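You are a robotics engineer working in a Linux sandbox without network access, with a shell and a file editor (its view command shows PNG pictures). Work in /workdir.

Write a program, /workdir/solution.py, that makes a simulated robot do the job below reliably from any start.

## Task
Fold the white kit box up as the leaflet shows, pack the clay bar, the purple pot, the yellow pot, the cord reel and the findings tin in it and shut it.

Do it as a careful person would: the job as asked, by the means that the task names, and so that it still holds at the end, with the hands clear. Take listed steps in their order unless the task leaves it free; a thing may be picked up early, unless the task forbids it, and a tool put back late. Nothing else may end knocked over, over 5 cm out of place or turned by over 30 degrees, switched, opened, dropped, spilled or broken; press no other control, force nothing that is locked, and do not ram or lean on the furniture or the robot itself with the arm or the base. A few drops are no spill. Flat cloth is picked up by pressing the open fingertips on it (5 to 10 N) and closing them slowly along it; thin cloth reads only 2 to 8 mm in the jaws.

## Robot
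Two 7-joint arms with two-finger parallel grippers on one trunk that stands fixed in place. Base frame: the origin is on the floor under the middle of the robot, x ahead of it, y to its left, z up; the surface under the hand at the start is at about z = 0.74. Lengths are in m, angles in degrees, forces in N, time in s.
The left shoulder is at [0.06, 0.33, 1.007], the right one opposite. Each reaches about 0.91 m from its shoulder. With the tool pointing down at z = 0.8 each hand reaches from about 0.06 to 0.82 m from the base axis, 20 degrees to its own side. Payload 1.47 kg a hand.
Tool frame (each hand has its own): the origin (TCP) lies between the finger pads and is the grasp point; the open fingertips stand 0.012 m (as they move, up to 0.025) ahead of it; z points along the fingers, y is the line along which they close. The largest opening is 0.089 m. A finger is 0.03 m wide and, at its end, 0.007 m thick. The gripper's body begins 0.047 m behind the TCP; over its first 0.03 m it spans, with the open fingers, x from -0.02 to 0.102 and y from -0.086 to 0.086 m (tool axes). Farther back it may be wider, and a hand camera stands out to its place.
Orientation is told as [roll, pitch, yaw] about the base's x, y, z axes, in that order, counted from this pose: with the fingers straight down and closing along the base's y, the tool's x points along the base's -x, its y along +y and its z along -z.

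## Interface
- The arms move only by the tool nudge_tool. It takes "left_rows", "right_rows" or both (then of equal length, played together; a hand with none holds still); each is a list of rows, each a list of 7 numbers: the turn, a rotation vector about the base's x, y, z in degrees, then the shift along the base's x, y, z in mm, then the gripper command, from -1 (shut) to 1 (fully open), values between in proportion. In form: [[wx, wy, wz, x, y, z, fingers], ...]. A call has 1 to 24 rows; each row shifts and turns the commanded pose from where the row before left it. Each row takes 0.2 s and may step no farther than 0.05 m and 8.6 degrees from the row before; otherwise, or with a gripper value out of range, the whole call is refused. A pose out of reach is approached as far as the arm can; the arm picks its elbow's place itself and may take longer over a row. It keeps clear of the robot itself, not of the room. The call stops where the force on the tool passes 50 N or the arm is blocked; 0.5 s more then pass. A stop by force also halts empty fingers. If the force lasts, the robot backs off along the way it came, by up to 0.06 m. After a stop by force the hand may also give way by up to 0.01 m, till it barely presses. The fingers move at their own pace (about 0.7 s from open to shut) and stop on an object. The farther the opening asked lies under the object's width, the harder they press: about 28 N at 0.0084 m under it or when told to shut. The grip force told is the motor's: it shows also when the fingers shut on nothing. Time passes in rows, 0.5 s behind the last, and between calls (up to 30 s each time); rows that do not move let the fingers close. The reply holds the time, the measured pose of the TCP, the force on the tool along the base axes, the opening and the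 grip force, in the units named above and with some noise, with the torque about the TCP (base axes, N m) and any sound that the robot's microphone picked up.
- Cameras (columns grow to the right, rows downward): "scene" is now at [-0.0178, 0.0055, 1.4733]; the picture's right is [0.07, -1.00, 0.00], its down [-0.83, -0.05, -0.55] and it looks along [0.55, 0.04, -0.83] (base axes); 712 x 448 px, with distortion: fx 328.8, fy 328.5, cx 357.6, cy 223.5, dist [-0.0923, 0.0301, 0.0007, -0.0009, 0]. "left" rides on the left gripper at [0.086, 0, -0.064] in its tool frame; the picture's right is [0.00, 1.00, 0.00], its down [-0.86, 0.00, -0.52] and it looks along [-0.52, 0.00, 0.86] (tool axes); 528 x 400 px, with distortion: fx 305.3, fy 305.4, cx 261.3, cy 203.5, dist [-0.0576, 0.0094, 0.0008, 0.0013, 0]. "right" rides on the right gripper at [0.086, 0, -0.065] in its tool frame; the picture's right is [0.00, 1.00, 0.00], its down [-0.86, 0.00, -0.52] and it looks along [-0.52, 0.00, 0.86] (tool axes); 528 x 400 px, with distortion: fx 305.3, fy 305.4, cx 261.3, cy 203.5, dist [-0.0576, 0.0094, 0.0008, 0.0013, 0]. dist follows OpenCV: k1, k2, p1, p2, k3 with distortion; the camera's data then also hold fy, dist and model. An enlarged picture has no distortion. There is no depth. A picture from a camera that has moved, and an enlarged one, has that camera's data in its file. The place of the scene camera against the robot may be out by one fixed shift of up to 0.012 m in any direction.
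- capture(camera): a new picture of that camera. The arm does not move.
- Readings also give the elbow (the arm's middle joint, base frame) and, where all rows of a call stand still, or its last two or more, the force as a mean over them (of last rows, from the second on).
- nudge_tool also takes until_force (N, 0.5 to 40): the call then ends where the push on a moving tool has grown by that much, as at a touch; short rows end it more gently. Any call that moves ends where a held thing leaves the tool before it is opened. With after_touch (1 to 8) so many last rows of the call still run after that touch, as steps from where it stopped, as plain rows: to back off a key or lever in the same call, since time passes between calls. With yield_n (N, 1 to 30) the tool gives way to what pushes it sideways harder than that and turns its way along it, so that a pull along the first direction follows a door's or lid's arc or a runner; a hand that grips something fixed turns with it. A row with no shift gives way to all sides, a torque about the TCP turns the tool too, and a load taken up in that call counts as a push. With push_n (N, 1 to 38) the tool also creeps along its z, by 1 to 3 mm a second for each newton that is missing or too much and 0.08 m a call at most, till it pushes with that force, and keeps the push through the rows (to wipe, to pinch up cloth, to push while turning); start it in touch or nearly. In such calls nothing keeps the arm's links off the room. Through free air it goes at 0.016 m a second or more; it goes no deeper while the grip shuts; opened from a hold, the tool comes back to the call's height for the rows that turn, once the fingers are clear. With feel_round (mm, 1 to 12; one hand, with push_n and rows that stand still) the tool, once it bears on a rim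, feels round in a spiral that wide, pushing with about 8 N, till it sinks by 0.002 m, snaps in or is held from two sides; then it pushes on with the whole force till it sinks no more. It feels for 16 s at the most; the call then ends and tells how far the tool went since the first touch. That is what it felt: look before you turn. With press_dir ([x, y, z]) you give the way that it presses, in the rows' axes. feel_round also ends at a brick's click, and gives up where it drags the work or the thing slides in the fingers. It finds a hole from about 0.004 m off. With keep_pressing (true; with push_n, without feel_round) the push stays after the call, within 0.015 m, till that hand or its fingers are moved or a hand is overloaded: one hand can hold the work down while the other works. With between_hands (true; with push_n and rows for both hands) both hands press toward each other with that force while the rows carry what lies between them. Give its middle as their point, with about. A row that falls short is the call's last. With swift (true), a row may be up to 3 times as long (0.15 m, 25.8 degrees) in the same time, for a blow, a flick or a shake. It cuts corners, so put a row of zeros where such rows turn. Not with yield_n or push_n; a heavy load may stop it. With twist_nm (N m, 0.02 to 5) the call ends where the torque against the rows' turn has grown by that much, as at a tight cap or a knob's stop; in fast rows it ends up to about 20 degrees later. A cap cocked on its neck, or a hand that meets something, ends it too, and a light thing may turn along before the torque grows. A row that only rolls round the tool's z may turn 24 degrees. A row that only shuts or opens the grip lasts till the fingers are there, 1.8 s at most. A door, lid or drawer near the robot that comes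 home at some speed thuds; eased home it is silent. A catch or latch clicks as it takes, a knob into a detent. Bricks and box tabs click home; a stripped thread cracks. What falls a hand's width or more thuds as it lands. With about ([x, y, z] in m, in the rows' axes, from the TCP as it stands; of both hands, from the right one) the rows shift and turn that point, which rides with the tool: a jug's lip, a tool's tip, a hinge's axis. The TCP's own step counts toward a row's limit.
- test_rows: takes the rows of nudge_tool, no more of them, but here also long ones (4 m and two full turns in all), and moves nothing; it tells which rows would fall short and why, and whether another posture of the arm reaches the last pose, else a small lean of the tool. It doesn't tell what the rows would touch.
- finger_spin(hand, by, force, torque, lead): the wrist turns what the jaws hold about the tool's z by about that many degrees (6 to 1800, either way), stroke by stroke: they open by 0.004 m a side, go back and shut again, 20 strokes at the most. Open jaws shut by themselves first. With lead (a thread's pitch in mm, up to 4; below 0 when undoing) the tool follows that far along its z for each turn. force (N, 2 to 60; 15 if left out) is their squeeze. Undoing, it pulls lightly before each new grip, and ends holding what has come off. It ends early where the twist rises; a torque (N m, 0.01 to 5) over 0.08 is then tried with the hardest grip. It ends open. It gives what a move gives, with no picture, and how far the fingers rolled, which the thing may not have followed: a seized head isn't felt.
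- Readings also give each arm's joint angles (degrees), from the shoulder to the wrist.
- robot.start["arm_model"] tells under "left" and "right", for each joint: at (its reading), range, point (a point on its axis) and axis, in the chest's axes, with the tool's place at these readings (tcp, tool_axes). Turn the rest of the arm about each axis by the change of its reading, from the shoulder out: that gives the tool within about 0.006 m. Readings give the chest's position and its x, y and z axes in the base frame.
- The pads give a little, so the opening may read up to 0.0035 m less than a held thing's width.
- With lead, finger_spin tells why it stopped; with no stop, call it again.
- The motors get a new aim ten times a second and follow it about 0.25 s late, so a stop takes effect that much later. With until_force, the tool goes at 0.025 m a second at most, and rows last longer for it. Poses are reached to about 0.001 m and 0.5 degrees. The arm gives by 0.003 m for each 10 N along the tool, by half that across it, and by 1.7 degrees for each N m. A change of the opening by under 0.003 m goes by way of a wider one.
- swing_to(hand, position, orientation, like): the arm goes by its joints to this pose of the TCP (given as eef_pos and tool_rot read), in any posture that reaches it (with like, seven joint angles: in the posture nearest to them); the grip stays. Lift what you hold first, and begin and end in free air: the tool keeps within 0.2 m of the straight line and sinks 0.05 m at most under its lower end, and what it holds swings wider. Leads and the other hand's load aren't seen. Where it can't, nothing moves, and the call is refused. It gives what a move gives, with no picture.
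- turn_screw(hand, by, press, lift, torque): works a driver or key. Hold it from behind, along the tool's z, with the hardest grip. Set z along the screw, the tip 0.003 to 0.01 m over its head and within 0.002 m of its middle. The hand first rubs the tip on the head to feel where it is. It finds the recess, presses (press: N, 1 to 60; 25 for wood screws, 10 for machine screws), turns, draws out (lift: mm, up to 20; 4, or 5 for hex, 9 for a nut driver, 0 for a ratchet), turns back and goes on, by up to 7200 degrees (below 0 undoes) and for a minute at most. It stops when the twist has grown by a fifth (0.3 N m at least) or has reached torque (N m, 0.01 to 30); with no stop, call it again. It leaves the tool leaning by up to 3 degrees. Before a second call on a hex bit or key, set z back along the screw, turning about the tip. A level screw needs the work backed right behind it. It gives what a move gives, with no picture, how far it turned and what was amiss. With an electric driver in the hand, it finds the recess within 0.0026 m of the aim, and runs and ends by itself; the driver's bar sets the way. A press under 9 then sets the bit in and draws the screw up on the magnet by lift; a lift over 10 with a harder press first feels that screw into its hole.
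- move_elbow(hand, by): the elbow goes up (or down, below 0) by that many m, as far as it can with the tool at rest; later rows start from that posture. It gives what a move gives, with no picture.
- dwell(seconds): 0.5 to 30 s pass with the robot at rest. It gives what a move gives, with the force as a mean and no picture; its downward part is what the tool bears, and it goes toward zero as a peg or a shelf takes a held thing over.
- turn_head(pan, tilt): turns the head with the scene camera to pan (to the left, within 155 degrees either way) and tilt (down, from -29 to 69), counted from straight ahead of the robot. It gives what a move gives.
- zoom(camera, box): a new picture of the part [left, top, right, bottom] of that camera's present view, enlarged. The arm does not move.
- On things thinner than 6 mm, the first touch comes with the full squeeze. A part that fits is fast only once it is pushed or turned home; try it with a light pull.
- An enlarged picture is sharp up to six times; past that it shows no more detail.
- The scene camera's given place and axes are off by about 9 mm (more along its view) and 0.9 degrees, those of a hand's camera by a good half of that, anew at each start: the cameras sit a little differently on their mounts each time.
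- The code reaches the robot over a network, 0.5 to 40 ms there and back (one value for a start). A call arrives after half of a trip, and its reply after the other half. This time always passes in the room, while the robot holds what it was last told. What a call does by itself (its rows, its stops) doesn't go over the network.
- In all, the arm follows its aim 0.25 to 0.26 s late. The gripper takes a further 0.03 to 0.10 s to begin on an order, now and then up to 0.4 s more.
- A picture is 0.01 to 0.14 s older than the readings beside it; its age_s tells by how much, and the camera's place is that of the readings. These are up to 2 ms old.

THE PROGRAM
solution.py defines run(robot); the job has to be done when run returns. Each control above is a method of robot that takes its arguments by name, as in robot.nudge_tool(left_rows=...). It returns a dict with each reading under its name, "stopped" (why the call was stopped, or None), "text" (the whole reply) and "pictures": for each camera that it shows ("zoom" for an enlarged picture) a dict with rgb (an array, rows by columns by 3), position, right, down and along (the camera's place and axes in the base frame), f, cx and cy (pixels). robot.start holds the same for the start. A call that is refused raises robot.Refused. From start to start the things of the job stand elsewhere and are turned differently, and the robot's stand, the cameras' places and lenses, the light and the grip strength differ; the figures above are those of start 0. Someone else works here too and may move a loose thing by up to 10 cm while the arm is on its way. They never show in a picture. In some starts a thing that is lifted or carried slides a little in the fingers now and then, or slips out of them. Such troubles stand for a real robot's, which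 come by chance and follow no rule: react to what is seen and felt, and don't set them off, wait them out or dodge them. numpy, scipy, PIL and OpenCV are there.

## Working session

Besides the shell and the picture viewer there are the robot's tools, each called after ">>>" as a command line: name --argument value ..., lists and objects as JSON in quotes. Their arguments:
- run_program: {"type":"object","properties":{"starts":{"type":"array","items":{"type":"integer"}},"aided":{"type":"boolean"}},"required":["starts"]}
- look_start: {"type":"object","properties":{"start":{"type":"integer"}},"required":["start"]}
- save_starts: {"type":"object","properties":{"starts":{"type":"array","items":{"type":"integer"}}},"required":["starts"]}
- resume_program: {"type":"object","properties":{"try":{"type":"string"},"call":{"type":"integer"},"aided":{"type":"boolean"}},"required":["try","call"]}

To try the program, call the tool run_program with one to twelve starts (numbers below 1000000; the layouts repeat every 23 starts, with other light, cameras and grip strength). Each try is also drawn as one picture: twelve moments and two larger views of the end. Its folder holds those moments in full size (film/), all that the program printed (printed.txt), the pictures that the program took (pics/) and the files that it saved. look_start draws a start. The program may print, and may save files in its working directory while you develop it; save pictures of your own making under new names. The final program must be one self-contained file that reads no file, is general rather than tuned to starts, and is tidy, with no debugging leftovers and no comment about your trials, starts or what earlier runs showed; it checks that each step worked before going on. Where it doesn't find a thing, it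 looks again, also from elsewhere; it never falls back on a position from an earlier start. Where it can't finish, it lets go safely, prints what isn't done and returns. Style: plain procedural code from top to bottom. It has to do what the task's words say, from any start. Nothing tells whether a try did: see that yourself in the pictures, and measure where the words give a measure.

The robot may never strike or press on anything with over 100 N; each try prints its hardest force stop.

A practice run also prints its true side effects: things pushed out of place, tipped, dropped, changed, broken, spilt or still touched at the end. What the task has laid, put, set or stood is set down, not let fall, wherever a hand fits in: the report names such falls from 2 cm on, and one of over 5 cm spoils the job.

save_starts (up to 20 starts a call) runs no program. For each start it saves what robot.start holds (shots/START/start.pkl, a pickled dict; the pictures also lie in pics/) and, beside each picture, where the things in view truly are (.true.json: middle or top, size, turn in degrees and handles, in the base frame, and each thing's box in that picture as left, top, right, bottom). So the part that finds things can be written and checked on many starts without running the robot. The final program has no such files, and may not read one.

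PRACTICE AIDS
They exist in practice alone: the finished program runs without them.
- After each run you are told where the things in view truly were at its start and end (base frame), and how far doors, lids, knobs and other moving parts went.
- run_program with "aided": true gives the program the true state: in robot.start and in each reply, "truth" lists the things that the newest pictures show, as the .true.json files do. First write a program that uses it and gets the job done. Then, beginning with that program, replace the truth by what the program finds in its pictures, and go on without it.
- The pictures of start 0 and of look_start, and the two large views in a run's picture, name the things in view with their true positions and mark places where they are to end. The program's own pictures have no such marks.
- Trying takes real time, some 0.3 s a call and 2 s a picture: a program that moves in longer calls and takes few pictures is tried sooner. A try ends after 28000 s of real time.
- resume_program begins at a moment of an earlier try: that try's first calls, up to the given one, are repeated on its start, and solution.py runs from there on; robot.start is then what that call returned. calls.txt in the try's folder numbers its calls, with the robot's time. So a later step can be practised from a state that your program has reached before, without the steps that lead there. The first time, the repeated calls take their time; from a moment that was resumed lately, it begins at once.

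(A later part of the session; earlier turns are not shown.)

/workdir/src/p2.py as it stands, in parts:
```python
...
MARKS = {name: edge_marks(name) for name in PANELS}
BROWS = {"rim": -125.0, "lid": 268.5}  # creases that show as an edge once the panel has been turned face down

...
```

```bash
cd /workdir && cat src/p3.py src/p4.py src/p5.py
```

```text
# ---------------------------------------------------------------- seeing the things

WOOD, CARD = (165, 128, 78), (150, 143, 120)
THINGS = {  # length, width, height; size of the patch on top; colours of patch, top and side
    "clay bar": ((70, 28, 22), (44, 27), (190, 178, 152), (190, 160, 92), (105, 82, 42)),
    "findings tin": ((44, 44, 20), (35, 35), (178, 165, 148), (150, 138, 120), (95, 75, 52)),
    "cord reel": ((40, 40, 24), (30, 30), (58, 110, 68), (175, 152, 105), (22, 48, 26)),
    "purple pot": ((39, 39, 25), (33, 33), (102, 76, 135), (42, 32, 32), (52, 38, 55)),
    "yellow pot": ((39, 39, 25), (33, 33), (205, 158, 28), (45, 35, 22), (80, 60, 25)),
}
LOOKALIKE = {"clay bar": "findings tin", "findings tin": "clay bar"}


def tones(rgb):
    """Brightness and two hues, in which light and colour cast are mere offsets."""
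    red, green, blue = np.moveaxis(np.log(np.asarray(rgb, np.float32) + 20), -1, 0)
    return np.stack([0.7 * green, 2.5 * (red - green), 1.5 * (blue - green)], -1).astype(np.float32)


def likeness(name, yaw, slant, ground, size):
    """How a thing looks on a level grid at the height of its top, seen at a slant."""
    (length, width, height), patch, patch_colour, top_colour, side_colour = THINGS[name]
    steps = np.arange(-round((length / 2 + 9) / size), round((length / 2 + 9) / size) + 1) * size
    grid = np.stack(np.meshgrid(steps, steps), -1)
    image = np.zeros((*grid.shape[:2], 3)) + ground
    layers = [(slant * drop, (length, width), side_colour) for drop in np.linspace(height, 0, 8)]
    for middle, extent, colour in layers + [(0, (length, width), top_colour), (0, patch, patch_colour)]:
        local = abs((grid - middle) @ about_z(yaw)[:2, :2])
        if length == width:
            outside = np.linalg.norm(local, axis=-1) - extent[0] / 2
        else:
            outside = np.max(local - np.divide(extent, 2), -1)
        image += (colour - image) * np.clip(0.5 - outside / size, 0, 1)[..., None]
    return tones(cv2.GaussianBlur(image, (0, 0), 0.8))


def thing_scores(view, name, centre, reach, size):
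    """Over a level grid round a world point: how well the thing fits at each place, and at which yaw."""
    length, width, height = THINGS[name][0]
    ground, floor = (CARD, 3) if in_tray(centre) else (WOOD, 0)
    rim = round((length / 2 + 9) / size)
    grid = level_grid(centre, (round(reach / size) + rim) * size, size, floor + height)
    image = tones(cv2.GaussianBlur(from_above(view, grid), (0, 0), 0.6))
    window = (2 * rim + 1,) * 2
    spread = np.sum(cv2.blur(image ** 2, window) - cv2.blur(image, window) ** 2, -1)[rim:-rim, rim:-rim]
    grid = grid[rim:-rim, rim:-rim]
    ray = eye(view)[0] - grid[len(grid) // 2, len(grid) // 2]
    yaws = np.arange(0, 180, 4 * size) if length != width else np.zeros(1)
    scores = []
    for yaw in yaws:
        shape = likeness(name, yaw, ray[:2] / (ray[2] + height), ground, size)
        shape -= shape.mean((0, 1))
        strength = np.sum(np.mean(shape ** 2, (0, 1)))
        overlap = cv2.matchTemplate(image, shape, cv2.TM_CCORR) / np.prod(window)
        scores.append(overlap / np.sqrt(strength * np.maximum(spread, 0.4 * strength)))
    return grid, np.max(scores, 0) * in_sight(view, grid), yaws[np.argmax(scores, 0)]


def spot(view, name, centre, reach, size):
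    """The thing's best place and yaw in the world within reach of a point, and how well it fits there."""
    grid, scores, yaws = thing_scores(view, name, centre, reach, size)
    if name in LOOKALIKE:
        rival = thing_scores(view, LOOKALIKE[name], centre, reach, size)[1].astype(np.float32)
        scores *= scores > cv2.dilate(rival, np.ones((round(50 / size) | 1,) * 2))
    best = np.unravel_index(np.argmax(scores), scores.shape)
    return np.array([*grid[best][:2], yaws[best]]), scores[best]


def in_tray(world_point):
    return S["folds"]["front"] > 80 and np.all(abs(to_box((*world_point[:2], 0))[:2]) < (75, 88))


def see_thing(name, centre, reach, view=None):
    """Look closely for a thing near a world point. Tells whether it is there."""
    view = view or zoom(level_grid(centre, reach + 45, reach + 45, 12).reshape(-1, 3))
    place, score = spot(view, name, centre, reach, 2)
    if score > 0.6:
        S["things"][name] = spot(view, name, place, 4, 0.8)[0]
    return score > 0.6


def find_thing(name):
    """Look for a thing where it last was, then in the tray, then all over the table."""
    if name in S["things"] and see_thing(name, S["things"][name], 60):
        return True
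    S["things"].pop(name, None)
    if in_tray(S["box"]) and see_thing(name, S["box"], 75):
        return True
    place, score = spot(capture("scene"), name, S["box"][:2] + (130, -80), 460, 3)
    return score > 0.45 and see_thing(name, place, 30)


def distance_to(cells):
    return 4 * cv2.distanceTransform(np.uint8(cells == 0), cv2.DIST_L2, 5)


def chart_table(view):
    """Map the way to the table's edge, the way to whatever else stands on it, and how high that may rise."""
    grid = level_grid(S["box"][:2] + (60, -40), 560, 4, 0)
    tone = tones(from_above(view, grid))
    local, seen = to_box(grid), in_sight(view, grid)
    card = np.any([inside(panel[3], local) for panel in PANELS.values()], 0)
    from_card = distance_to(card)
    round_card = tone[(from_card > 12) & (from_card < 60) & seen]
    wood = np.median(round_card[round_card[:, 0] > np.median(round_card[:, 0])], 0)
    white = np.median(tone[card & seen], 0)
    woody = (tone[..., 1:] - white[1:]) @ (wood - white)[1:] / np.sum((wood - white)[1:] ** 2)
    bare = np.uint8(seen & (woody > 0.55) & (tone[..., 0] > wood[0] - 0.45))
    bare = cv2.morphologyEx(bare, cv2.MORPH_OPEN, np.ones((2, 2))) > 0
    parts = cv2.connectedComponents(np.uint8(bare | (from_card < 12)))[1]
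    top = np.zeros(bare.shape, np.uint8)
    cv2.fillConvexPoly(top, cv2.convexHull(cv2.findNonZero(np.uint8(bare & (parts == np.median(parts[card]))))), 1)
    ledge = distance_to(top == 0) - distance_to(top)
    known = from_card < 12
    for name, height in ((name, height) for name in S["things"] for height in (0, 25)):
        known |= gap_to(name, grid + (eye(view)[0] - grid) * height / (eye(view)[0][2] - S["table"])) < 14
    pale = (tone[..., 0] > wood[0] - 0.2) & (woody < 0.4)
    clutter = seen & ~bare & ~known & ((ledge > 20) | (ledge > -80) & pale)
    room = distance_to(cv2.morphologyEx(np.uint8(clutter), cv2.MORPH_OPEN, np.ones((4, 4))))
    S["chart"] = {"corner": grid[0, 0, :2], "ledge": ledge, "room": room,
                  "rise": 1.5 * (distance_to(bare | known) - room)}


def charted(kind, world_points):
    chart = S["chart"][kind]
    cells = np.clip(np.round((world_points[..., :2] - S["chart"]["corner"]) / 4).astype(int), 0, len(chart) - 1)
    return chart[cells[..., 1], cells[..., 0]]


def gap_to(name, world_points):
    """How far the points are from a thing's outline."""
    (length, width, _), (x, y, yaw) = THINGS[name][0], S["things"][name]
    local = abs((world_points[..., :2] - (x, y)) @ about_z(yaw)[:2, :2])
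    if length == width:
        return np.linalg.norm(local, axis=-1) - length / 2
    return np.linalg.norm(np.maximum(local - (length / 2, width / 2), 0), axis=-1)


def survey():
    for name in THINGS:
        find_thing(name)
    chart_table(capture("scene"))


# ---------------------------------------------------------------- placing the box

# For each stage: the card's outline, where fingertips come down beside it, what has to lie on the table,
# and the farthest places that the hands go to, each with the hands that may do it.
STAGES = {
    "tray": {
        "outline": ring(mirrored([(-182, 84), (-133, 86), (-133, 137), (129, 137), (132, 88), (176, 126), (247, 126),
                                  (268, 82), (308, 69)])),
        "fingers": mirrored([(-205, 0), (-190, 0), (-120, 132), (-8, 156), (8, 156), (120, 132)]),
        "resting": mirrored([(-165, 50), (-90, 100), (90, 100)]),
        "needs": [[("left", (50, 15, 3), (0, 15, 0))], [("left", (74, 0, 55), (0, 0, 0))],
                  [("left", (120, 78, 11), (0, 0, 15))], [("right", (120, -78, 11), (0, 0, -15))],
                  [("right", (0, -60, 3), (0, 0, 0))], [("right", (-40, -20, 40), (90, 0, -15))]]},
    "lid": {
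        "outline": ring(mirrored([(-79, 91), (126, 90), (176, 126), (247, 126), (268, 82), (308, 69)])),
        "fingers": mirrored([(-110, 0), (200, 144), (220, 144), (325, 30)]),
        "resting": mirrored([(-62, 72), (62, 72), (205, 50)]),
        "needs": [[("left", (325, 25, 50), (-90, 0, 10)), ("right", (325, -25, 50), (90, 0, -10))],
                  [("left", (205, 40, 3), (0, 0, 0))], [("right", (205, -40, 3), (0, 0, 0))],
                  [("right", (210, -82, 70), (0, 15, 0))], [("right", (260, 0, 90), (90, 0, -10))]]},
}


def laid_at(points, boxes):
    """Points of the box's frame in the world, for each of several poses."""
    x, y = np.array(points, float).T
    c, s = cosd(boxes[:, 2:]), sind(boxes[:, 2:])
    return np.stack([boxes[:, :1] + c * x - s * y, boxes[:, 1:2] + s * x + c * y], -1)


def swept(stage, boxes):
    """The outline on its way to each of the poses."""
    return np.concatenate([laid_at(stage["outline"], S["box"] + (boxes - S["box"]) * part)
                           for part in (0.25, 0.5, 0.75, 1)], 1)


def crowding(name, stage, boxes):
    """How deep a thing would reach into the room that the box and the fingers need at each pose."""
    return np.maximum(np.max(6 - gap_to(name, swept(stage, boxes)), 1),
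                      np.max(21 - gap_to(name, laid_at(stage["fingers"], boxes)), 1)).clip(0)


def best_pose(stage):
    """Where the box should lie: on the table, within both hands' reach, clear of all else and not far off."""
    x, y, yaw = S["box"]
    boxes = np.stack(np.meshgrid(x + np.arange(-260, 61, 10), y + np.arange(-200, 101, 10),
                                 yaw + np.arange(-60, 61, 4), indexing="ij"), -1).reshape(-1, 3)
    cost = 0.04 * np.linalg.norm((boxes - S["box"]) * (1, 1, 2), axis=1) + 3 * np.any(boxes != S["box"], 1)
    cost += 1.5 * (-boxes[:, 2]).clip(0) + 0.8 * (boxes[:, 2] - 22).clip(0)
    cost += 3 * np.max(14 - charted("ledge", laid_at(stage["resting"], boxes)), 1).clip(0)
    for ways in stage["needs"]:
        cost += np.min([stretch(*way, boxes) for way in ways], 0).clip(0)
    good = np.argsort(cost)[:3000]
    boxes, cost = boxes[good], cost[good]
    cost += 10 * np.max(15 - charted("room", swept(stage, boxes)), 1).clip(0)
    cost += 3 * np.max(45 - charted("room", laid_at(stage["fingers"], boxes)), 1).clip(0)
    for name in S["things"]:
        depth = crowding(name, stage, boxes)
        cost += np.minimum(3 * depth, 25 + 0.2 * depth)
    return boxes[np.argmin(cost)]


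def slide_box(hand, place, turn, goal):
    """Take the box by a wall that stands and draw it to a pose."""
    back = -tool_axes(turn)[:, 2]
    travel(hand, place + 45 * back, turn, grip=-0.1)
    look()
    move(hand, (*(place + 45 * back), *turn), place, step=15)
    shift(hand, (0, 0, 0), grip=-0.85)
    held, turn = tip(hand), turn_of(hand)
    path = []
    for pose in np.linspace(S["box"], goal, 5)[1:]:
        spin = pose[2] - S["box"][2]
        path.append((*to_box(to_world(held, pose)), turn[0] + spin, *(about_z(spin)[:2, :2] @ turn[1:])))
    move(hand, *path, step=15)
    S["box"] = goal.copy()
    shift(hand, (0, 0, 0), grip=-0.1)
    shift(hand, 60 * back, 3)
    stand_by(hand)
    look()


def place_box(stage, hand, place, turn):
    goal = best_pose(STAGES[stage])
    if np.linalg.norm((goal - S["box"]) * (1, 1, 3)) > 9:
        slide_box(hand, place, turn, goal)
    if np.linalg.norm((goal - S["box"]) * (1, 1, 3)) > 20:
        raise RuntimeError("the box did not slide into reach")


# ---------------------------------------------------------------- folding the tray

def lowest_corner(hand):
    """How far a corner of the shut, leaning fingers lies under the middle of their tips."""
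    return abs(world_tool(hand)[1][2, :2]) @ (15.5, 6.2)


def touch_down(hand, height):
    """Lower the hand until it touches what is expected at this height."""
    way = tip(hand)[2] - height + 5
    if not shift(hand, (0, 0, -way), int(way / 1.5), until_force=3):
        raise RuntimeError("the fingers found nothing under them")
    if tip(hand)[2] - lowest_corner(hand) > height + 5:
        raise RuntimeError("the fingers came down on something else")


def follow(holder, before):
    """The card has slid as far as the hand that holds it down has given way."""
    S["box"] = S["box"] + (*world_way(tip(holder) - before)[:2], 0)


def hold_down(hand, x, y, turn=(0, 0, 0), newtons=25):
    """Pin the card to the table with one hand, and keep pressing."""
    travel(hand, (x, y, 16), turn)
    touch_down(hand, 3)
    touched = tip(hand)
    shift(hand, (0, 0, 0), 8, push_n=newtons, keep_pressing=True, press_dir=-UP)
    follow(hand, touched)


def pin(hand, x, y, turn=(0, 0, 0)):
    """Hold the card down and make sure that it lies where it is thought to."""
    hold_down(hand, x, y, turn)
    look()
    if np.linalg.norm(tip(hand)[:2] - (x, y)) > 12:
        raise RuntimeError("the box has moved")


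def let_go(hand):
    shift(hand, (0, 0, 75), 4)
    stand_by(hand)


def check_fold(name, low, high, names=None):
    measure_fold(look(), name, range(0, 131, 3), names or [name])
    if not low <= S["folds"][name] <= high:
        raise RuntimeError(f"the {name} stands at {S['folds'][name]:.0f} degrees")


def lift_edge(hand, edge, out, turn, radius, newtons, angles):
    """Press a fingertip against a flat panel's cut edge and carry it up along its arc. Tells whether it held."""
    out, held = np.array([*out, 0.0]), tip(OTHER[hand])
    travel(hand, (*edge, 9) + 10 * out, turn)
    level = lowest_corner(hand) + 0.4
    if not shift(hand, (0, 0, level - 1.5 - tip(hand)[2]), 8, until_force=2):
        shift(hand, (0, 0, level + 0.2 - tip(hand)[2]))
    if tip(hand)[2] > level + 1.8:
        raise RuntimeError("the fingers came down on something else")
    shift(hand, (0, 0, -1.2))
    shift(hand, (0, 0, 0), 8, push_n=newtons, press_dir=-out)
    shift(hand, (0, 0, 1.2))
    for start, end in zip((0, *angles), angles):
        arc = [radius * (out * cosd(a) + UP * sind(a)) for a in np.linspace(start, end, int((end - start) / 7) + 1)]
        middle = (start + end) / 2
        play({hand: [[0, 0, 0, *way, -1] for way in np.diff(arc, axis=0)]},
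             push_n=newtons, press_dir=-out * cosd(middle) - UP * sind(middle))
        bearing_on = np.linalg.norm(force(hand)) > 2.5
        if not bearing_on:
            break
    clear = tip(hand) + 15 * UP
    move(hand, clear, (*edge, clear[2]) + 18 * out)
    follow(OTHER[hand], held)
    return bearing_on


def start_crease(hand, edge, out, turn, radius, newtons=14, angles=(28, 55)):
    """Lift a flat panel so far that it stays off the table and a finger fits under it."""
    if not any(lift_edge(hand, edge, out, turn, radius, newtons, angles) for _ in range(3)):
        raise RuntimeError("the fingertip slips off the card's edge")


def push_path(crease, out, radius, angles):
    """Where the fingertips are while they push a panel from outside through these angles."""
    out = np.array([*out, 0.0])
    path = []
    for a in angles:
        if a <= 90:
            aside, height = radius * cosd(a) + 14, max(3, radius * sind(a) - 20)
        else:
            aside = (radius - 13) * cosd(a) + 1.5 * sind(a) + np.interp(a, (130, 160), (12.5, 6))
            height = (radius - 13) * sind(a) - 1.5 * cosd(a) - np.interp(a, (130, 160), (8, 0))
        path.append((*crease, 1.5) + aside * out + height * UP)
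    return path


def push_over(hand, crease, out, turn, radius, angle, seconds):
    """Get under a started panel, push it over to an angle and hold it there until the crease has set."""
    path = push_path(crease, out, radius, (0, 30, 45, 60, 75, 90, *np.linspace(100, angle, int((angle - 82) / 11))))
    start = path[0] + np.r_[out, 0] * 4 + 1.5 * UP
    if np.linalg.norm(tip(hand) - start) > 60:
        travel(hand, start + 30 * UP, turn)
    move(hand, start, *path[1:], step=12)
    pause(seconds)
    move(hand, *path[-2:5:-2], path[5], path[4] + np.r_[out, 0] * 20 + 50 * UP, step=20)


def fold_side(hand):
    s, name = SIGN[hand], hand + " side"
    S["steady"] -= set(family(name))
    pin(OTHER[hand], 0, -60 * s)
    if S["folds"][name] < 20:
        start_crease(hand, (0, 138.2 * s), (0, s), (0, 0, 0), 49.2)
    push_over(hand, (0, 89 * s), (0, s), (0, 0, 0), 49.2, 127, 8)
    let_go(OTHER[hand])
    stand_by(hand)
    check_fold(name, 55, 100, family(name))


def fold_ears(hand):
    """Sweep both ears of one side inward, then stand that side up again."""
    s = SIGN[hand]
    pin(OTHER[hand], 0, -60 * s)
    for end, ear in ((-1, hand + " front ear"), (1, hand + " back ear")):
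        if S["folds"][ear] < 75:
            path = [(end * x, s * y, z) for x, y, z in (
                (120, 132, 10), (120, 95, 10), (120, 78, 11), (114, 64, 15), (102, 53, 21), (85, 48, 24), (68, 46, 24),
                (50, 52, 24), (40, 62, 24), (36, 72, 24), (42, 58, 24), (45, 70, 80))]
            travel(hand, path[0], (0, 0, 15 * s))
            move(hand, *path[1:10], step=10)
            pause(0.5)
            move(hand, *path[10:], step=20)
    travel(hand, (0, 140 * s, 15), (0, 0, 0))
    move(hand, (0, 115 * s, 20), (0, 102 * s, 24), step=10)
    pause(4)
    move(hand, (0, 135 * s, 24), (0, 140 * s, 80))
    let_go(OTHER[hand])
    stand_by(hand)
    view = look()
    measure_fold(view, hand + " side", range(40, 101, 3), [hand + " side"])
    for ear in (hand + " front ear", hand + " back ear"):
        measure_fold(view, ear, range(0, 131, 3), [ear])
    if min(S["folds"][hand + " front ear"], S["folds"][hand + " back ear"]) < 75:
        raise RuntimeError("an ear is not folded in")


def raise_front():
    """Start the creases of the rim and the inner wall, then push the front wall upright."""
    S["steady"] -= set(family("front"))
    pin("left", 50, 15, (0, 15, 0))
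    start_crease("right", (-179.5, 0), (-1, 0), (90, 0, 0), 52, 8, (28, 55, 62))
    move("right", (-205, 0, 50, 0, -15, 0), (-205, 0, 6), (-190, 0, 6))
    move("right", (-175, 0, 15), *[(-85.9 - 95 * cosd(a), 0, 95 * sind(a) - 23.8) for a in (32, 42, 52)],
         *[(-92.6 - 77 * cosd(a), 0, 77 * sind(a) - 2.5) for a in (58, 70, 82, 92)], step=10)
    pause(4)
    move("right", (-130, 0, 72), (-175, 0, 55, 90, 0, 0))
    S["folds"].update(front=35, rim=17, inner=7)
    let_go("left")
    stand_by("right")
    check_fold("front", 20, 70, family("front"))


def lock_front():
    """Roll the front over the ears, push its tabs along the floor to their slots and press them home."""
    travel("right", (-185, -20, 62), (90, 0, -15), height=130)
    travel("left", (74, 0, 58), (0, 0, 0), grip=0.6, height=90)
    shift("left", (0, 0, -30), 15, until_force=9)
    shift("left", (0, 0, 0), 5, push_n=9, keep_pressing=True, press_dir=-UP)
    move("right", *[(x, -20, z) for x, z in ((-140, 62), (-120, 72), (-100, 78), (-80, 78), (-66, 76), (-52, 70),
                                             (-38, 62), (-28, 53), (-25, 43), (-28, 35), (-36, 31), (-44, 30))], step=8)
    pause(6)
    shift("left", (0, 0, 45), 3)
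    hold_down("left", 98, 45, (0, 0, 18), 30)
    x, clicks = tip("right")[0], S["clicks"]
    move("right", (x + 10, -10, 26, 0, 3, -3), (x + 12, -10, 15), step=8)
    shift("right", (-20, 0, 0), 10)
    shift("right", (0, 0, 0), 12, push_n=18, press_dir=(-1, 0, 0))
    play({"right": [[0, 0, 0, 0, 0, -1, -1]] * 18 + [[0, 0, 0, 0, 0, 0, -1]] * 6}, push_n=25, press_dir=(-1, 0, 0))
    S["box"] = S["box"] + (*world_way((tip("right")[0] + 54, 0, 0))[:2], 0)
    shift("right", (42, 0, 16), 6)
    travel("right", (-73, -10, 85), (0, 0, 0))
    touch_down("right", 54)
    shift("right", (0, 0, 0), 12, push_n=32, press_dir=-UP)
    let_go("right")
    let_go("left")
    if S["clicks"] == clicks:
        raise RuntimeError("the front's tabs did not click home")
    S["folds"].update({"front": 90, "rim": 87, "inner": 93, "left side": 89, "right side": 89})
    S["steady"] |= {"left side", "right side", "rim", "left back ear", "right back ear"}
    look()
```

```bash
cd /workdir && cat src/p6.py src/p7.py src/p8.py src/p9.py src/dev.py; cat tools/res.py tools/lg.sh tools/sm.sh tools/build.sh
```

```text
# ---------------------------------------------------------------- folding the lid

def crease_flap():
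    hand = min(SIGN, key=lambda hand: stretch(hand, (325, 25 * SIGN[hand], 50), (0, 0, 10 * SIGN[hand])))
    s = SIGN[hand]
    S["steady"].discard("flap")
    pin(OTHER[hand], 165, -45 * s, (-90 * s, 0, -8 * s))
    if S["folds"]["flap"] < 20:
        start_crease(hand, (308, 25 * s), (1, 0), (-90 * s, 0, 10 * s), 40)
    push_over(hand, (268, 25 * s), (1, 0), (-90 * s, 0, 10 * s), 40, 160, 6)
    let_go(OTHER[hand])
    stand_by(hand)
    check_fold("flap", 72, 110)


def crease_wing(hand):
    s, name = SIGN[hand], hand + " wing"
    S["steady"].discard(name)
    pin(OTHER[hand], 205, -45 * s)
    if S["folds"][name] < 20:
        start_crease(hand, (210, 125.7 * s), (0, s), (0, 0, 0), 42)
    push_over(hand, (210, 84.5 * s), (0, s), (0, 0, 0), 42, 169, 4)
    let_go(OTHER[hand])
    stand_by(hand)
    check_fold(name, 88, 115)


def raise_lid():
    """Take the lid by its right wing and swing it up with the back wall."""
    pin("left", -35, 30, (0, 0, 10))
    S["steady"] -= set(family("back"))
    travel("right", (210, -82, 70), (0, 15, 0), grip=-0.3)
    move("right", (205, -83, 14))
    shift("right", (0, 0, 0), grip=-1)
    hinge = np.array([76.6, 0, 1.5])
    arm = tip("right") - hinge
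    move("right", *[(*(hinge + rotation([0, -a, 0]) @ arm), 0, 15 - 0.6 * a, 0) for a in np.linspace(10, 76, 8)], step=10)
    pause(8)
    move("right", (115, -85, 123), step=10)
    shift("right", (0, 0, 0), grip=-0.3)
    shift("right", (-10, 0, 80), 3)
    let_go("left")
    stand_by("right")
    S["folds"].update(lid=-3)
    check_fold("back", 25, 90, family("back"))


# ---------------------------------------------------------------- carrying the things

BAR_SLOT = (51, 0)
ROUND_SLOTS = [(13, 36), (13, -36), (-33, 36), (-33, -36)]


def obstacles(skip):
    """Points on the box and on all things but one."""
    points = [box_points()]
    for name in set(S["things"]) - {skip}:
        (length, width, height), (x, y, yaw) = THINGS[name][0], S["things"][name]
        outline = ring(mirrored([(-length / 2, width / 2), (length / 2, width / 2)]), 8)
        if length == width:
            outline *= length / 2 / np.linalg.norm(outline, axis=1, keepdims=True)
        outline = outline @ about_z(yaw)[:2, :2].T + (x, y)
        points += [to_box(np.c_[outline, np.full(len(outline), S["table"] + z)]) for z in (height / 2, height + 2)]
    return np.concatenate(points)


def clearance(pose, width, points):
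    """The least gap between the hand, opened so wide, and these points or the clutter on the table."""
    half, sunk = width / 2, 24 - tip_ahead(width / 44.5 - 1)
    blocks = np.array([  # each from and to: (toward the camera, aside, up from the fingertips)
        [(-15.5, half, 0), (15.5, half + 7, 8)], [(-15.5, half, 8), (15.5, half + 13, 39)],
        [(-15.5, 0, 39), (15.5, half + 22, 58)], [(-20, 0, 58 - sunk), (20, 49 + 0.42 * width, 85)],
        [(-33, 0, 69 - sunk), (33, 50, 144)], [(33, 0, 72 - sunk), (105, 22, 108)],
        [(-58, 0, 102 - sunk), (0, 40, 144)], [(-55, 0, 144), (55, 55, 330)]])
    axes = tool_axes(pose[3:]) * (1, 1, -1)
    local = (points - pose[:3]) @ axes
    local[:, 1] = abs(local[:, 1])
    outside = np.maximum(blocks[:, 0] - local[:, None], local[:, None] - blocks[:, 1])
    gaps = np.linalg.norm(outside.clip(0), axis=-1) + outside.max(-1).clip(max=0)
    corners = np.array([(x, s * high[1], z) for low, high in blocks for x in (low[0], high[0])
                        for z in (low[2], high[2]) for s in (1, -1)]) @ axes.T + pose[:3]
    return min(gaps.min(), np.min(corners[:, 2] - charted("rise", to_world(corners))) / 1.8)


def grip_pose(base, azimuth, pitch):
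    """The fingertips' place and turn when they hold a thing that stands at base, leaning away from their camera."""
    turn = (azimuth, -pitch * cosd(azimuth), -pitch * sind(azimuth))
    depth = (17 - 15.5 * sind(pitch)) / cosd(pitch)
    return np.r_[np.add(base, 22 * UP) + tool_axes(turn)[:, 2] * depth, turn]


def can_reach(hand, pose):
    home = bearing(shoulder(hand) - pose[:3])
    return stretch(hand, pose[:3], pose[3:]) <= 0 and abs(wrapped(pose[3] - home)) > 50


def base_of(name):
    place = S["things"][name]
    return to_box((*place[:2], S["table"] + 3 * in_tray(place)))


def plan_grip(name):
    """The best way to take a thing: its worth, the hand, the azimuth, the pitch and the width between the pads."""
    length, width, _ = THINGS[name][0]
    holds = [(azimuth, width) for azimuth in range(0, 360, 12)]
    if length != width:
        yaw = S["things"][name][2] - S["box"][2]
        holds = [(yaw, width), (yaw + 90, length), (yaw + 180, width), (yaw + 270, length)]
    points, ways = obstacles(name), []
    for hand in SIGN:
        for azimuth, span in holds:
            for pitch in range(0, 55, 6):
                pose = grip_pose(base_of(name), azimuth, pitch)
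                if can_reach(hand, pose):
                    gap = clearance(pose, span + 16, points)
                    strain = 0.03 * abs(wrapped(azimuth - bearing(pose[:3] - shoulder(hand))))
                    worth = 3 * min(gap, 5) + 0.5 * min(gap, 22) - 0.25 * pitch - 0.1 * span - strain
                    ways.append((worth - 0.01 * np.linalg.norm(pose[:3] - shoulder(hand)), gap, hand, azimuth, pitch, span))
    if not ways:
        raise RuntimeError(f"the {name} is out of reach")
    return max(ways)


def holding(hand, span):
    return span - 6 < opening(hand) < span + 4


def pick_up(name):
    """Take a thing and lift it off. Gives the hold: hand, pitch, width and the azimuth against the thing's yaw."""
    _, gap, hand, azimuth, pitch, span = plan_grip(name)
    if gap < -1:
        raise RuntimeError(f"there is no room for the fingers round the {name}")
    stand_by(OTHER[hand])
    pose, wide = grip_pose(base_of(name), azimuth, pitch), (span + 16) / 44.5 - 1
    travel(hand, pose[:3] + 50 * UP, pose[3:], grip=wide, height=180)
    pause(0.5)
    before = S["things"][name]
    if not see_thing(name, before, 14, capture(hand)) or np.linalg.norm((S["things"][name] - before)[:2]) > 9:
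        raise RuntimeError(f"the {name} has moved")
    if name == "clay bar":
        azimuth += (S["things"][name][2] - before[2] + 90) % 180 - 90
    pose = grip_pose(base_of(name), azimuth, pitch)
    pose[:3] -= tool_axes(pose[3:])[:, 2] * (tip_ahead(span / 44.5 - 1) - tip_ahead(wide))
    move(hand, pose + (0, 0, 30, 0, 0, 0))
    if shift(hand, pose[:3] - tip(hand), 10, until_force=5) and tip(hand)[2] > pose[2] + 4:
        raise RuntimeError(f"the fingers came down on the {name}")
    shift(hand, (0, 0, 0), grip=(span - 14) / 44.5 - 1)
    if not holding(hand, span):
        raise RuntimeError(f"the {name} was missed")
    shift(hand, (0, 0, 35), 3)
    return hand, pitch, span, azimuth - (S["things"][name][2] - S["box"][2])


def carry(name, hand, goal, span):
    """Bring a held thing over a goal, by the way on which it can stay lowest over the table."""
    start, goal = np.r_[tip(hand), turn_of(hand)], goal.copy()
    for pose in (start, goal):
        home = bearing(shoulder(hand) - pose[:3])
        pose[3] = (pose[3] - home) % 360 + home
    goal[3] += 360 * round((bearing(shoulder(hand) - start[:3]) - bearing(shoulder(hand) - goal[:3])) / 360)
    points, parts = obstacles(name), np.linspace(0, 1, 13)[:, None]
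    aside = np.r_[np.cross(UP, goal[:3] - start[:3]), 0, 0, 0] / (np.linalg.norm((goal - start)[:2]) + 20)
    routes = []
    for bow in (0, 50, -50, 100, -100):
        poses = start + (goal - start) * parts + aside * bow * np.sin(np.pi * parts ** 1.5)
        for pose in poses:
            under = points[np.linalg.norm(points[:, :2] - pose[:2], axis=1) < THINGS[name][0][0] / 2 + 30, 2]
            pose[2] = max([20, *under]) + goal[2] + 10
            while clearance(pose, span, points) < 12 and pose[2] < 200:
                pose[2] += 12
        poses[:, 2] = np.max([poses[:, 2], np.r_[poses[1:, 2], 0], np.r_[0, poses[:-1, 2]]], 0)
        off_table = np.max(30 - charted("ledge", to_world(poses[:, :3]))).clip(0)
        routes.append((poses[:, 2].mean() + 0.1 * abs(bow) + 2 * off_table, bow, poses))
    move(hand, *min(routes)[2], step=25)
    if not holding(hand, span):
        raise RuntimeError(f"the {name} slipped out of the fingers")


def set_down(name, hand, goal, span, nudge=0):
    """Lower a held thing until it stands, push it a little along x if asked to, and let go."""
    carry(name, hand, goal - (nudge, 0, 0, 0, 0, 0), span)
    move(hand, goal + (-nudge, 0, 38, 0, 0, 0), step=20)
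    if not shift(hand, (0, 0, -46), 20, until_force=3) or tip(hand)[2] > goal[2] + 14:
        raise RuntimeError(f"the {name} did not come to stand")
    shift(hand, (nudge, 0, 0.5), 2)
    shift(hand, (0, 0, 0), grip=(span + 9) / 44.5 - 1)
    shift(hand, (0, 0, 70), 4)


def free_spot(name, hand, pitch, span, stage=None, box=None):
    """The hand's pose for standing a held thing on the table: near, easy to take again and clear of the box's way."""
    grid = level_grid(S["box"][:2] + (100, 0), 400, 20, 0).reshape(-1, 3)
    radius = THINGS[name][0][0] / 2
    busy = to_world(obstacles(name))[::3, :2]
    if stage:
        busy = np.r_[busy, swept(stage, box[None])[0], laid_at(stage["fingers"], box[None])[0]]
    gap = np.min(np.linalg.norm(grid[:, None, :2] - busy, axis=-1), 1) - radius
    gap = np.min([gap, charted("room", grid) - radius - 10, charted("ledge", grid) - radius], 0)
    for pose in [S["box"]] + [box] * bool(stage):
        gap[inside(mirrored([(-80, 90), (300, 90)]), to_box(grid, pose))] = -100
    strain = np.array([min(stretch(h, place, (0, 0, 0)) for h in SIGN) for place in to_box(grid)]).clip(0)
    cost = 0.05 * np.linalg.norm(to_box(grid) - tip(hand), axis=1) + 0.5 * strain - gap.clip(max=35)
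    points = obstacles(name)
    for place in to_box(grid[np.argsort(cost)[:60]]):
        for swing in (0, 30, -30, 60, -60):
            pose = grip_pose(place, bearing(place - shoulder(hand)) + swing, pitch)
            if can_reach(hand, pose) and clearance(pose, span + 9, points) > 8:
                return pose
    raise RuntimeError(f"there is no room to stand the {name}")


def stand_on_table(name, hand, pitch, span, stage=None, box=None):
    pose = free_spot(name, hand, pitch, span, stage, box)
    set_down(name, hand, pose, span)
    S["things"][name] = np.r_[to_world(pose[:3])[:2], 0]
    stand_by(hand)
    find_thing(name)


def pack(name):
    """Put a thing into its slot in the tray. One that was taken at too flat a slant is first stood nearer."""
    for _ in range(3):
        look()
        if not find_thing(name):
            raise RuntimeError(f"the {name} was not found")
        hand, pitch, span, twist = pick_up(name)
        slot = BAR_SLOT if name == "clay bar" else ROUND_SLOTS[len(S["packed"] - {"clay bar"})]
        azimuths = (twist + 90, twist - 90) if name == "clay bar" else (0, 180)
        poses = [grip_pose((*slot, 3), azimuth, pitch) for azimuth in azimuths]
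        nudge = 7 * (name != "clay bar" or not S["packed"])
        poses = [(clearance(pose - (nudge, 0, 0, 0, 0, 0), span + 9, obstacles(name)), k, pose)
                 for k, pose in enumerate(poses) if can_reach(hand, pose)]
        if pitch and (not poses or max(poses)[0] < 1):
            stand_on_table(name, hand, pitch, span)
            continue
        set_down(name, hand, max(poses)[2], span, nudge)
        stand_by(hand)
        if not see_thing(name, to_world((*slot, 0)), 14):
            raise RuntimeError(f"the {name} is not in its slot")
        S["packed"].add(name)
        return
    raise RuntimeError(f"the {name} could not be taken upright")


# ---------------------------------------------------------------- shutting the lid

def shut_lid():
    """With one hand before the box, swing the lid over with the other, tuck the flap in and press the lid home."""
    look()
    travel("left", (-110, 0, 38), (180, -25, 15), height=110)
    if not shift("left", (28, 0, 0), 14, until_force=1):
        shift("left", (-8, 0, 0))
    start = min(S["folds"]["back"], 45) - 5
    behind = [(89.6 + 191 * cosd(a), 0, 191 * sind(a) - 22) for a in np.linspace(start, 90, 7)]
    travel("right", np.add(behind[0], (18, 0, 0)), (90, 0, -10), height=200)
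    over = []
    for a in range(100, 161, 10):
        reach = np.interp(a, (90, 140), (120, 100))
        over.append((76.6 + reach * cosd(a) + 1.5 * sind(a) + np.interp(a, (100, 120), (11, 6)), 0,
                     50.7 + reach * sind(a) - 1.5 * cosd(a)))
    move("right", *behind, step=12)
    move("right", *over, step=10)
    shift("left", (-12, 0, 0))
    move("right", (5, 0, 83), (46, 0, 68), step=8)
    move("left", (-105, 0, 64), (-86, 0, 64), step=8)
    shift("left", (10, 0, 0), 4)
    play({"left": [[0, 0, 0, -0.4, 0, -1.6, -1]] * 4, "right": [[0, 0, 0, -0.2, 0, -1.5, -1]] * 4})
    shift("left", (-25, 0, 10), 2)
    shift("right", (0, 0, 0), 12, push_n=14, press_dir=-UP)
    stand_by("left")
    pause(10)
    shift("right", (0, 0, 15), 3)
    shift("right", (20, 0, 120), 6)
    stand_by("right")
    S["folds"].update(back=88, lid=92)
    check_fold("lid", 86, 100)


def run(robot):
    S.update(robot=robot, now=robot.start, table=740.0, box=np.zeros(3), clicks=0, grip={"left": 1, "right": 1},
             folds=dict.fromkeys(PANELS, 0.0), steady=set(PANELS), things={}, packed=set(),
             mount={camera: np.zeros(6) for camera in ("scene", "left", "right")})
    raise_arms()
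    find_box()
    survey()
    fold_side("left")
    place_box("tray", "left", (0, 96, 24), (0, 0, 15))
    fold_side("right")
    for hand in ("right", "left"):
        fold_ears(hand)
    raise_front()
    lock_front()
    place_box("lid", "right", (-73, 0, 25), (90, 0, 0))
    crease_flap()
    for hand in ("right", "left"):
        crease_wing(hand)
    raise_lid()
    for name in THINGS:
        pack(name)
    shut_lid()


# ================= development only =================
import pickle, re, traceback, time
np.set_printoptions(precision=1, suppress=True, linewidth=200)
LOG = open('log.txt', 'w'); D = {'n': 0, 'T': {}, 'views': [], 'N': {}, 'last': {}, 'depth': 0}
def log(*a):
    LOG.write(re.sub(r'\[ ', '[', re.sub(' +', ' ', ' '.join(map(str, a)))) + '\n'); LOG.flush()
TN = {'left side':'left side','right side':'right side','left front ear':'left front ear','right front ear':'right front ear','left back ear':'left back ear','right back ear':'right back ear','front wall':'front','wall top':'rim','inner wall':'inner','back wall':'back','lid':'lid','lid flap':'flap','left lid wing':'left wing','right lid wing':'right wing'}
SHORT = {'left side':'LS','right side':'RS','left front ear':'LF','right front ear':'RF','left back ear':'LB','right back ear':'RB','front':'FW','rim':'WT','inner':'IW','back':'BW','lid':'LID','flap':'FL','left wing':'LW','right wing':'RW'}
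def true_box():
    N = D['N']
    if 'white kit box' not in N: return None
    b = N['white kit box']; yaw = b['yaw'] + 90; c = np.array(b['centre'][:2]) * 1000
    return np.array([*c, wrapped(yaw)])
def true_folds():
    return {TN[k]: v['now'] for k, v in D['N'].items() if k in TN}
def changes():
    s = ''
    for k, v in true_folds().items():
        if abs(v - D['last'].get(k, 0)) > 1.9: s += f'{SHORT[k]}{v:.0f} '; D['last'][k] = v
    b = true_box()
    if b is not None:
        e = np.r_[to_box((*b[:2], 0))[:2], wrapped(b[2] - S['box'][2]), D['N']['white kit box']['tilt']]
        if np.abs(e - D['last'].get('box', 0)).max() > 1.2: s += f'off{e.round().astype(int)} '; D['last']['box'] = e
    return s
class Proxy:
    def __init__(s, r): s.r = r; s.start = r.start; s.Refused = r.Refused; s.take(r.start)
    def take(s, rep):
        if 'truth' in rep:
            D['N'] = {t['name'].replace('white kit box ', ''): t for t in rep['truth']}; D['T'].update(D['N'])
    def __getattr__(s, name):
        def f(**kw):
            rep = getattr(s.r, name)(**kw); D['n'] += 1; s.take(rep)
            if 'left_eef_pos' in rep:
                S['now'] = rep
                fr = [x.name for x in traceback.extract_stack()[:-1] if x.name not in ('play', 'f', 'w', '<module>', '<listcomp>')]
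                t = f"{D['n']} [{rep['time_s']:.0f}] {'/'.join(fr[-3:])}: "
                for h in SIGN:
                    if h + '_rows' in kw or kw.get('hand') == h or (name == 'dwell' and np.linalg.norm(force(h)) > 1.5):
                        t += f"{h[0].upper()}{tip(h)} f{force(h)} " + (f"w{opening(h):.0f} " if opening(h) > .5 else '')
                t += changes()
                ey = rep['right_elbow'][1] * 1000; D['ey'] = min(D.get('ey', 0), ey)
                if ey < -345 and ('right_rows' in kw or kw.get('hand') == 'right'): t += f"ELBOW{ey:.0f} J{rep['right_joint angles'][:3]} "
                if rep['stopped']: t += 'STOP ' + ('touch' if 'as much as was asked' in rep['stopped'] else str(rep['stopped'])[:200])
                for l in rep['text'].split('\n'):
                    if l.strip() and not re.match(r'(time_s|left_|right_|chest|head pan|left joints|right joints|stopped in|stops so|hardest press)', l): t += ' | ' + l[:200]
                log(t)
            return rep
        return f
_as_view = as_view
def as_view(picture, camera):
    v = _as_view(picture, camera)
    D['views'].append({'n': D['n'], 'view': {**v, 'rgb': v['rgb'].astype(np.uint8)}, 'truth': dict(D['N']), 'state': state()})
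    return v
def state():
    import copy
    return copy.deepcopy({k: ({**v, 'rgb': np.zeros(v['rgb'].shape[:2] + (0,))} if k == 'overview' else v) for k, v in S.items() if k not in ('robot', 'now')})
def traced(name, show=None, mark=False):
    g = globals().get(name)
    if g is None: return
    def w(*a, **k):
        if mark: log('>>', name, *[x for x in a if isinstance(x, (str, int))], 'at call', D['n']); D.setdefault('marks', {})[D['n']] = state()
        r = g(*a, **k)
        if show: log('  ', name, show(r, *a))
        return r
    globals()[name] = w
def box_err():
    b = true_box()
    return f"box{S['box']} err{None if b is None else S['box'] - b}"
traced('calibrate', lambda r, *a: f"{r:.2f} {box_err()} table{S['table']:.1f} " + ' '.join(str(v) for v in S['mount'].values()))
traced('search_box', lambda r, *a: f"{r[0]:.2f} {r[1]}")
def thing_err(n):
    if n not in S['things'] or n not in D['T']: return f'{n}: -'
    t = D['T'][n]; e = S['things'][n] - (*np.array(t['centre'][:2]) * 1000, t['yaw']); e[2] = (e[2] + 90) % 180 - 90 if n == 'clay bar' else 0
    return f'{n} err{e}'
traced('fit_box', lambda r, *a: f"{r[1]:.2f} err{r[0] - true_box() if true_box() is not None else None}")
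traced('measure_fold', lambda r, v, n, *a: f"{n} {S['folds'][n]:.0f} true {true_folds().get(n)}")
traced('spot', lambda r, v, n, *a: f"{n} {r[1]:.2f}")
traced('find_thing', lambda r, n: thing_err(n))
traced('best_pose', lambda r, *a: f"{S['box']} -> {r}")
for _n in ('survey place_box fold_side fold_ears raise_front lock_front crease_flap crease_wing raise_lid pack shut_lid').split(): traced(_n, mark=True)
_run = run
def run(robot):
    p = Proxy(robot); t0 = time.time()
    try:
        if 'RESUME' in globals():
            S.update(pickle.loads(RESUME)); S['robot'] = p; S['now'] = robot.start; D['n'] = RESUME_N
            if 'left_eef_pos' not in robot.start: pause(0.5)
            dev_run()
        else: _run(p)
    except Exception: log(traceback.format_exc()[-900:])
    log('END real', round(time.time() - t0), 'elbow', D.get('ey'))
    pickle.dump({'views': D['views'], 'marks': D.get('marks', {}), 'end': state()}, open('data.pkl', 'wb'))
# usage: res.py runs/NNN_startK call "code;code"  -> solution.py that resumes there
import sys,pickle,subprocess,textwrap
subprocess.run('/workdir/tools/build.sh')
D=pickle.load(open(sys.argv[1]+'/data.pkl','rb')); n=int(sys.argv[2])
st=D['marks'].get(n) or [v['state'] for v in D['views'] if v['n']<=n][-1]
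print('marks',list(D['marks']))
open('/workdir/solution.py','a').write(f"\nRESUME={pickle.dumps(st)!r}\nRESUME_N={n}\ndef dev_run():\n"+textwrap.indent(sys.argv[3],'    ')+'\n')
#!/bin/bash
cd /workdir; d=${2:-$(ls -d runs/* | tail -1)}; grep -v '^ *File\|\^\^\|^ *r = g(\|else: _run' $d/log.txt | sed -e 's/| stops so far.*//' -e 's/run\///g;s/dev_//' | cut -c1-${W:-190} | tail -${1:-60}
#!/bin/bash
# summary of the last batch of runs
cd /workdir; n=$(ls runs | tail -1 | cut -d_ -f1); n=${2:-$n}
for d in runs/${n}_*; do echo == $d; grep -E "${1:-calibrate|>>|measure_fold|Error|ELBOW|END|STOP stopped|leant|heard}" $d/log.txt | sed -e 's/| stops so far.*//' | cut -c1-${W:-170}; done
#!/bin/bash
cd /workdir; cat src/p[0-9].py > prog.py; cat prog.py src/dev.py > solution.py; python3 -c "import ast;ast.parse(open('/workdir/solution.py').read())"
```

```bash
cd /workdir && sed -i 's/BROWS = {"rim": -125.0/BROWS = {"rim": -125.7/' src/p2.py && python3 tools/res.py runs/060_start1 273 "for name in THINGS: pack(name)
shut_lid()"
```

```text
marks [200, 219, 238, 257, 273]
```

>>> resume_program --try "060_start1" --call 273 --aided true

```text
start 1: the program ran to its end; ended at 658 s after 41 calls; force stops 0; side effects: none; picture: runs/061_start1/film.png
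truly, at the start (base frame, m): white kit box middle [0.452, 0.022, 0.741], turned -93.0 degrees; clay bar middle [0.616, -0.189, 0.751], turned 156.0 degrees; white kit box inside top [0.453, 0.022, 0.743], turned -93.0 degrees; purple pot middle [0.814, -0.069, 0.752], turned 102.0 degrees; yellow pot middle [0.819, -0.151, 0.752], turned -52.0 degrees; cord reel middle [0.519, -0.214, 0.752], turned 44.0 degrees; findings tin middle [0.431, -0.196, 0.75], turned 174.0 degrees; white kit box left side middle [0.457, 0.136, 0.741], turned to 0.0 degrees (shut 90.0, open 0.0); white kit box left front ear middle [0.355, 0.141, 0.741], turned to -0.0 degrees (shut 90.0, open 0.0); white kit box left back ear middle [0.558, 0.13, 0.741], turned to 0.0 degrees (shut 90.0, open 0.0); white kit box front wall middle [0.35, 0.027, 0.741], turned to -0.0 degrees (shut 90.0, open 0.0); white kit box back wall middle [0.553, 0.017, 0.741], turned to -0.0 degrees (shut 90.0, open 0.0); white kit box wall top middle [0.323, 0.029, 0.741], turned to -0.0 degrees (shut 90.0, open 0.0); white kit box inner wall middle [0.295, 0.03, 0.741], turned to 0.0 degrees (shut 90.0, open 0.0); white kit box right side middle [0.446, -0.091, 0.741], turned to 0.0 degrees (shut 90.0, open 0.0); leaflet middle [0.61, -0.359, 0.873], turned -180.0 degrees
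truly, at the end (base frame, m): white kit box middle [0.416, -0.018, 0.741], turned -79.0 degrees; clay bar middle [0.463, -0.01, 0.754], turned -79.0 degrees; white kit box inside top [0.418, -0.018, 0.743], turned -79.0 degrees; purple pot middle [0.814, -0.069, 0.752], turned 102.0 degrees; yellow pot middle [0.819, -0.151, 0.752], turned -52.0 degrees; cord reel middle [0.519, -0.214, 0.752], turned 44.0 degrees; findings tin middle [0.418, 0.018, 0.753], turned 127.0 degrees; white kit box left lid wing middle [0.565, 0.096, 0.827], turned to 95.3 degrees (shut 90.0, open 0.0); white kit box left side middle [0.399, 0.069, 0.766], turned to 89.0 degrees (shut 90.0, open 0.0); white kit box right side middle [0.433, -0.106, 0.766], turned to 89.0 degrees (shut 90.0, open 0.0); white kit box left back ear middle [0.477, 0.057, 0.766], turned to 87.1 degrees (shut 90.0, open 0.0); white kit box right front ear middle [0.356, -0.092, 0.767], turned to 89.6 degrees (shut 90.0, open 0.0); white kit box wall top middle [0.344, -0.033, 0.791], turned to 87.1 degrees (shut 90.0, open 0.0); white kit box left front ear middle [0.332, 0.026, 0.767], turned to 89.6 degrees (shut 90.0, open 0.0); white kit box right back ear middle [0.502, -0.065, 0.766], turned to 86.0 degrees (shut 90.0, open 0.0); leaflet middle [0.61, -0.359, 0.873], turned -180.0 degrees
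truly, parts that move: white kit box left side turns from 90 (shut) to 0 (open) degrees: 0 at the start, 0 to 89.2 on the way, 89 at the end; white kit box left front ear turns from 90 (shut) to 0 (open) degrees: -0 at the start, -0 to 89.6 on the way, 89.6 at the end; white kit box left back ear turns from 90 (shut) to 0 (open) degrees: 0 at the start, 0 to 89 on the way, 87.1 at the end; white kit box front wall turns from 90 (shut) to 0 (open) degrees: -0 at the start, -0 to 89.4 on the way, 89.4 at the end; white kit box back wall turns from 90 (shut) to 0 (open) degrees: -0 at the start, -0.2 to 82.1 on the way, 34.8 at the end; white kit box wall top turns from 90 (shut) to 0 (open) degrees: -0 at the start, -0 to 87.3 on the way, 87.1 at the end; white kit box inner wall turns from 90 (shut) to 0 (open) degrees: 0 at the start, 0 to 92 on the way, 92 at the end; white kit box right side turns from 90 (shut) to 0 (open) degrees: 0 at the start, 0 to 89.2 on the way, 89 at the end
```

```bash
cd /workdir && tools/lg.sh 80
```

```text
>> pack clay bar at call 273
 fit_box 0.74 err[-0.7 -0.4 0.3]
 spot clay bar 0.88
 spot clay bar 0.85
 find_thing clay bar err[-1.3 -0.4 0.8]
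276 [587] stand_by/travel/move: L[51.3 208.4 171. ] f[1. 0.1 1. ] LW95 RS89 LS89 LB87 WT87 RB86 IW92 FW89 
277 [588] pick_up/travel/move: R[-51.8 -207.7 180.3] f[-0.5 -0.2 0.1] ELBOW-356 J[22.1, -20.1, -6.1] 
278 [591] pick_up/travel/move: R[165. -204.1 57.2] f[1.4 0. -0.1] w44 RW91 FL88 BW35 
279 [592] pack/pick_up/pause: 
 spot clay bar 0.76
 spot clay bar 0.73
281 [596] pack/pick_up/move: R[164.1 -207.2 35. ] f[-0.4 -0.3 -0.5] w44 
282 [598] pack/pick_up/shift: R[163.9 -209.3 5.3] f[0.6 0.2 -0.3] w44 
283 [600] pack/pick_up/shift: R[163.6 -208.9 5.1] f[-0.2 -0.2 0. ] w28 
284 [601] pack/pick_up/shift: R[163.1 -209.6 38.9] f[-0.5 0.7 -0.1] w28 
285 [607] set_down/carry/move: R[34.8 -17.9 68.6] f[0.3 -0.6 -0.5] w28 
286 [608] set_down/carry/move: R[46.5 0.1 69.3] f[0.2 -0.7 -0.6] w28 
287 [609] pack/set_down/move: R[42.4 0.5 46.8] f[0.4 -0.5 -0.9] w28 
288 [613] pack/set_down/shift: R[43.3 -0. 8.3] f[-0.8 -0.5 -0.9] w28 STOP touch
289 [614] pack/set_down/shift: R[48.8 -0.5 8.7] f[-0. -0.6 -0.5] w28 
290 [615] pack/set_down/shift: R[48.7 -0.6 9.5] f[-0.8 0.2 0. ] w37 
291 [616] pack/set_down/shift: R[48.6 1.1 79.9] f[0.3 -0.6 0.4] w37 
292 [617] stand_by/travel/move: R[48.9 1. 108.8] f[0. 0.2 0. ] w37 
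293 [621] stand_by/travel/move: R[-51.7 -209.9 170.8] f[0.3 -0.5 -0.5] 
 spot clay bar 0.71
 spot clay bar 0.68
>> pack findings tin at call 294
 fit_box 0.70 err[-1.6 -0.6 0.3]
 spot findings tin 0.85
 spot findings tin 0.84
 find_thing findings tin err[-1.1 0. 0. ]
297 [629] stand_by/travel/move: L[51.1 209.1 169.5] f[0.6 0.3 0.5] RF90 off[2 0 0 0] 
298 [630] pick_up/travel/move: R[-50.5 -210.5 180.5] f[1. -0.3 0.4] 
299 [634] pick_up/travel/move: R[-19.8 -175.1 52.2] f[0.2 0.2 -0.3] w60 
300 [635] pack/pick_up/pause: 
 spot findings tin 0.87
 spot findings tin 0.87
302 [638] pack/pick_up/move: R[-18. -174.1 38.6] f[-0.3 -0.9 -0.7] w60 
303 [641] pack/pick_up/shift: R[-17.7 -174.6 10.7] f[-0.2 -0.1 0. ] w60 
304 [642] pack/pick_up/shift: R[-17.8 -174.6 8. ] f[0.7 0.1 1.3] w43 
305 [643] pack/pick_up/shift: R[-18. -174.4 42.1] f[0.3 0. 0.3] w43 
306 [646] set_down/carry/move: R[6.4 36.8 42.5] f[-0.8 -0.5 -0.5] w43 
307 [647] pack/set_down/move: R[6.3 35.9 47.6] f[-0.8 -0.3 -0.6] w43 
308 [651] pack/set_down/shift: R[6.5 34.8 11.2] f[0.5 -0.1 0.8] w43 STOP touch
309 [652] pack/set_down/shift: R[13.8 35.4 11. ] f[-0.5 0.6 1.1] w43 
310 [653] pack/set_down/shift: R[13.3 35.4 12.5] f[0.3 -0.3 -0.3] w53 
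311 [654] pack/set_down/shift: R[12.3 35.5 82.7] f[0.2 1.7 0. ] w53 
312 [655] stand_by/travel/move: R[14.4 36.4 110.8] f[0.5 0.2 -0.5] w53 
313 [658] stand_by/travel/move: R[-53.8 -210. 169. ] f[0.6 0.4 0. ] ELBOW-348 J[18.8, -19.6, -3.3] 
 spot findings tin 0.37
Traceback (most recent call last):
RuntimeError: the findings tin is not in its slot

END real 70 elbow -355.7
```

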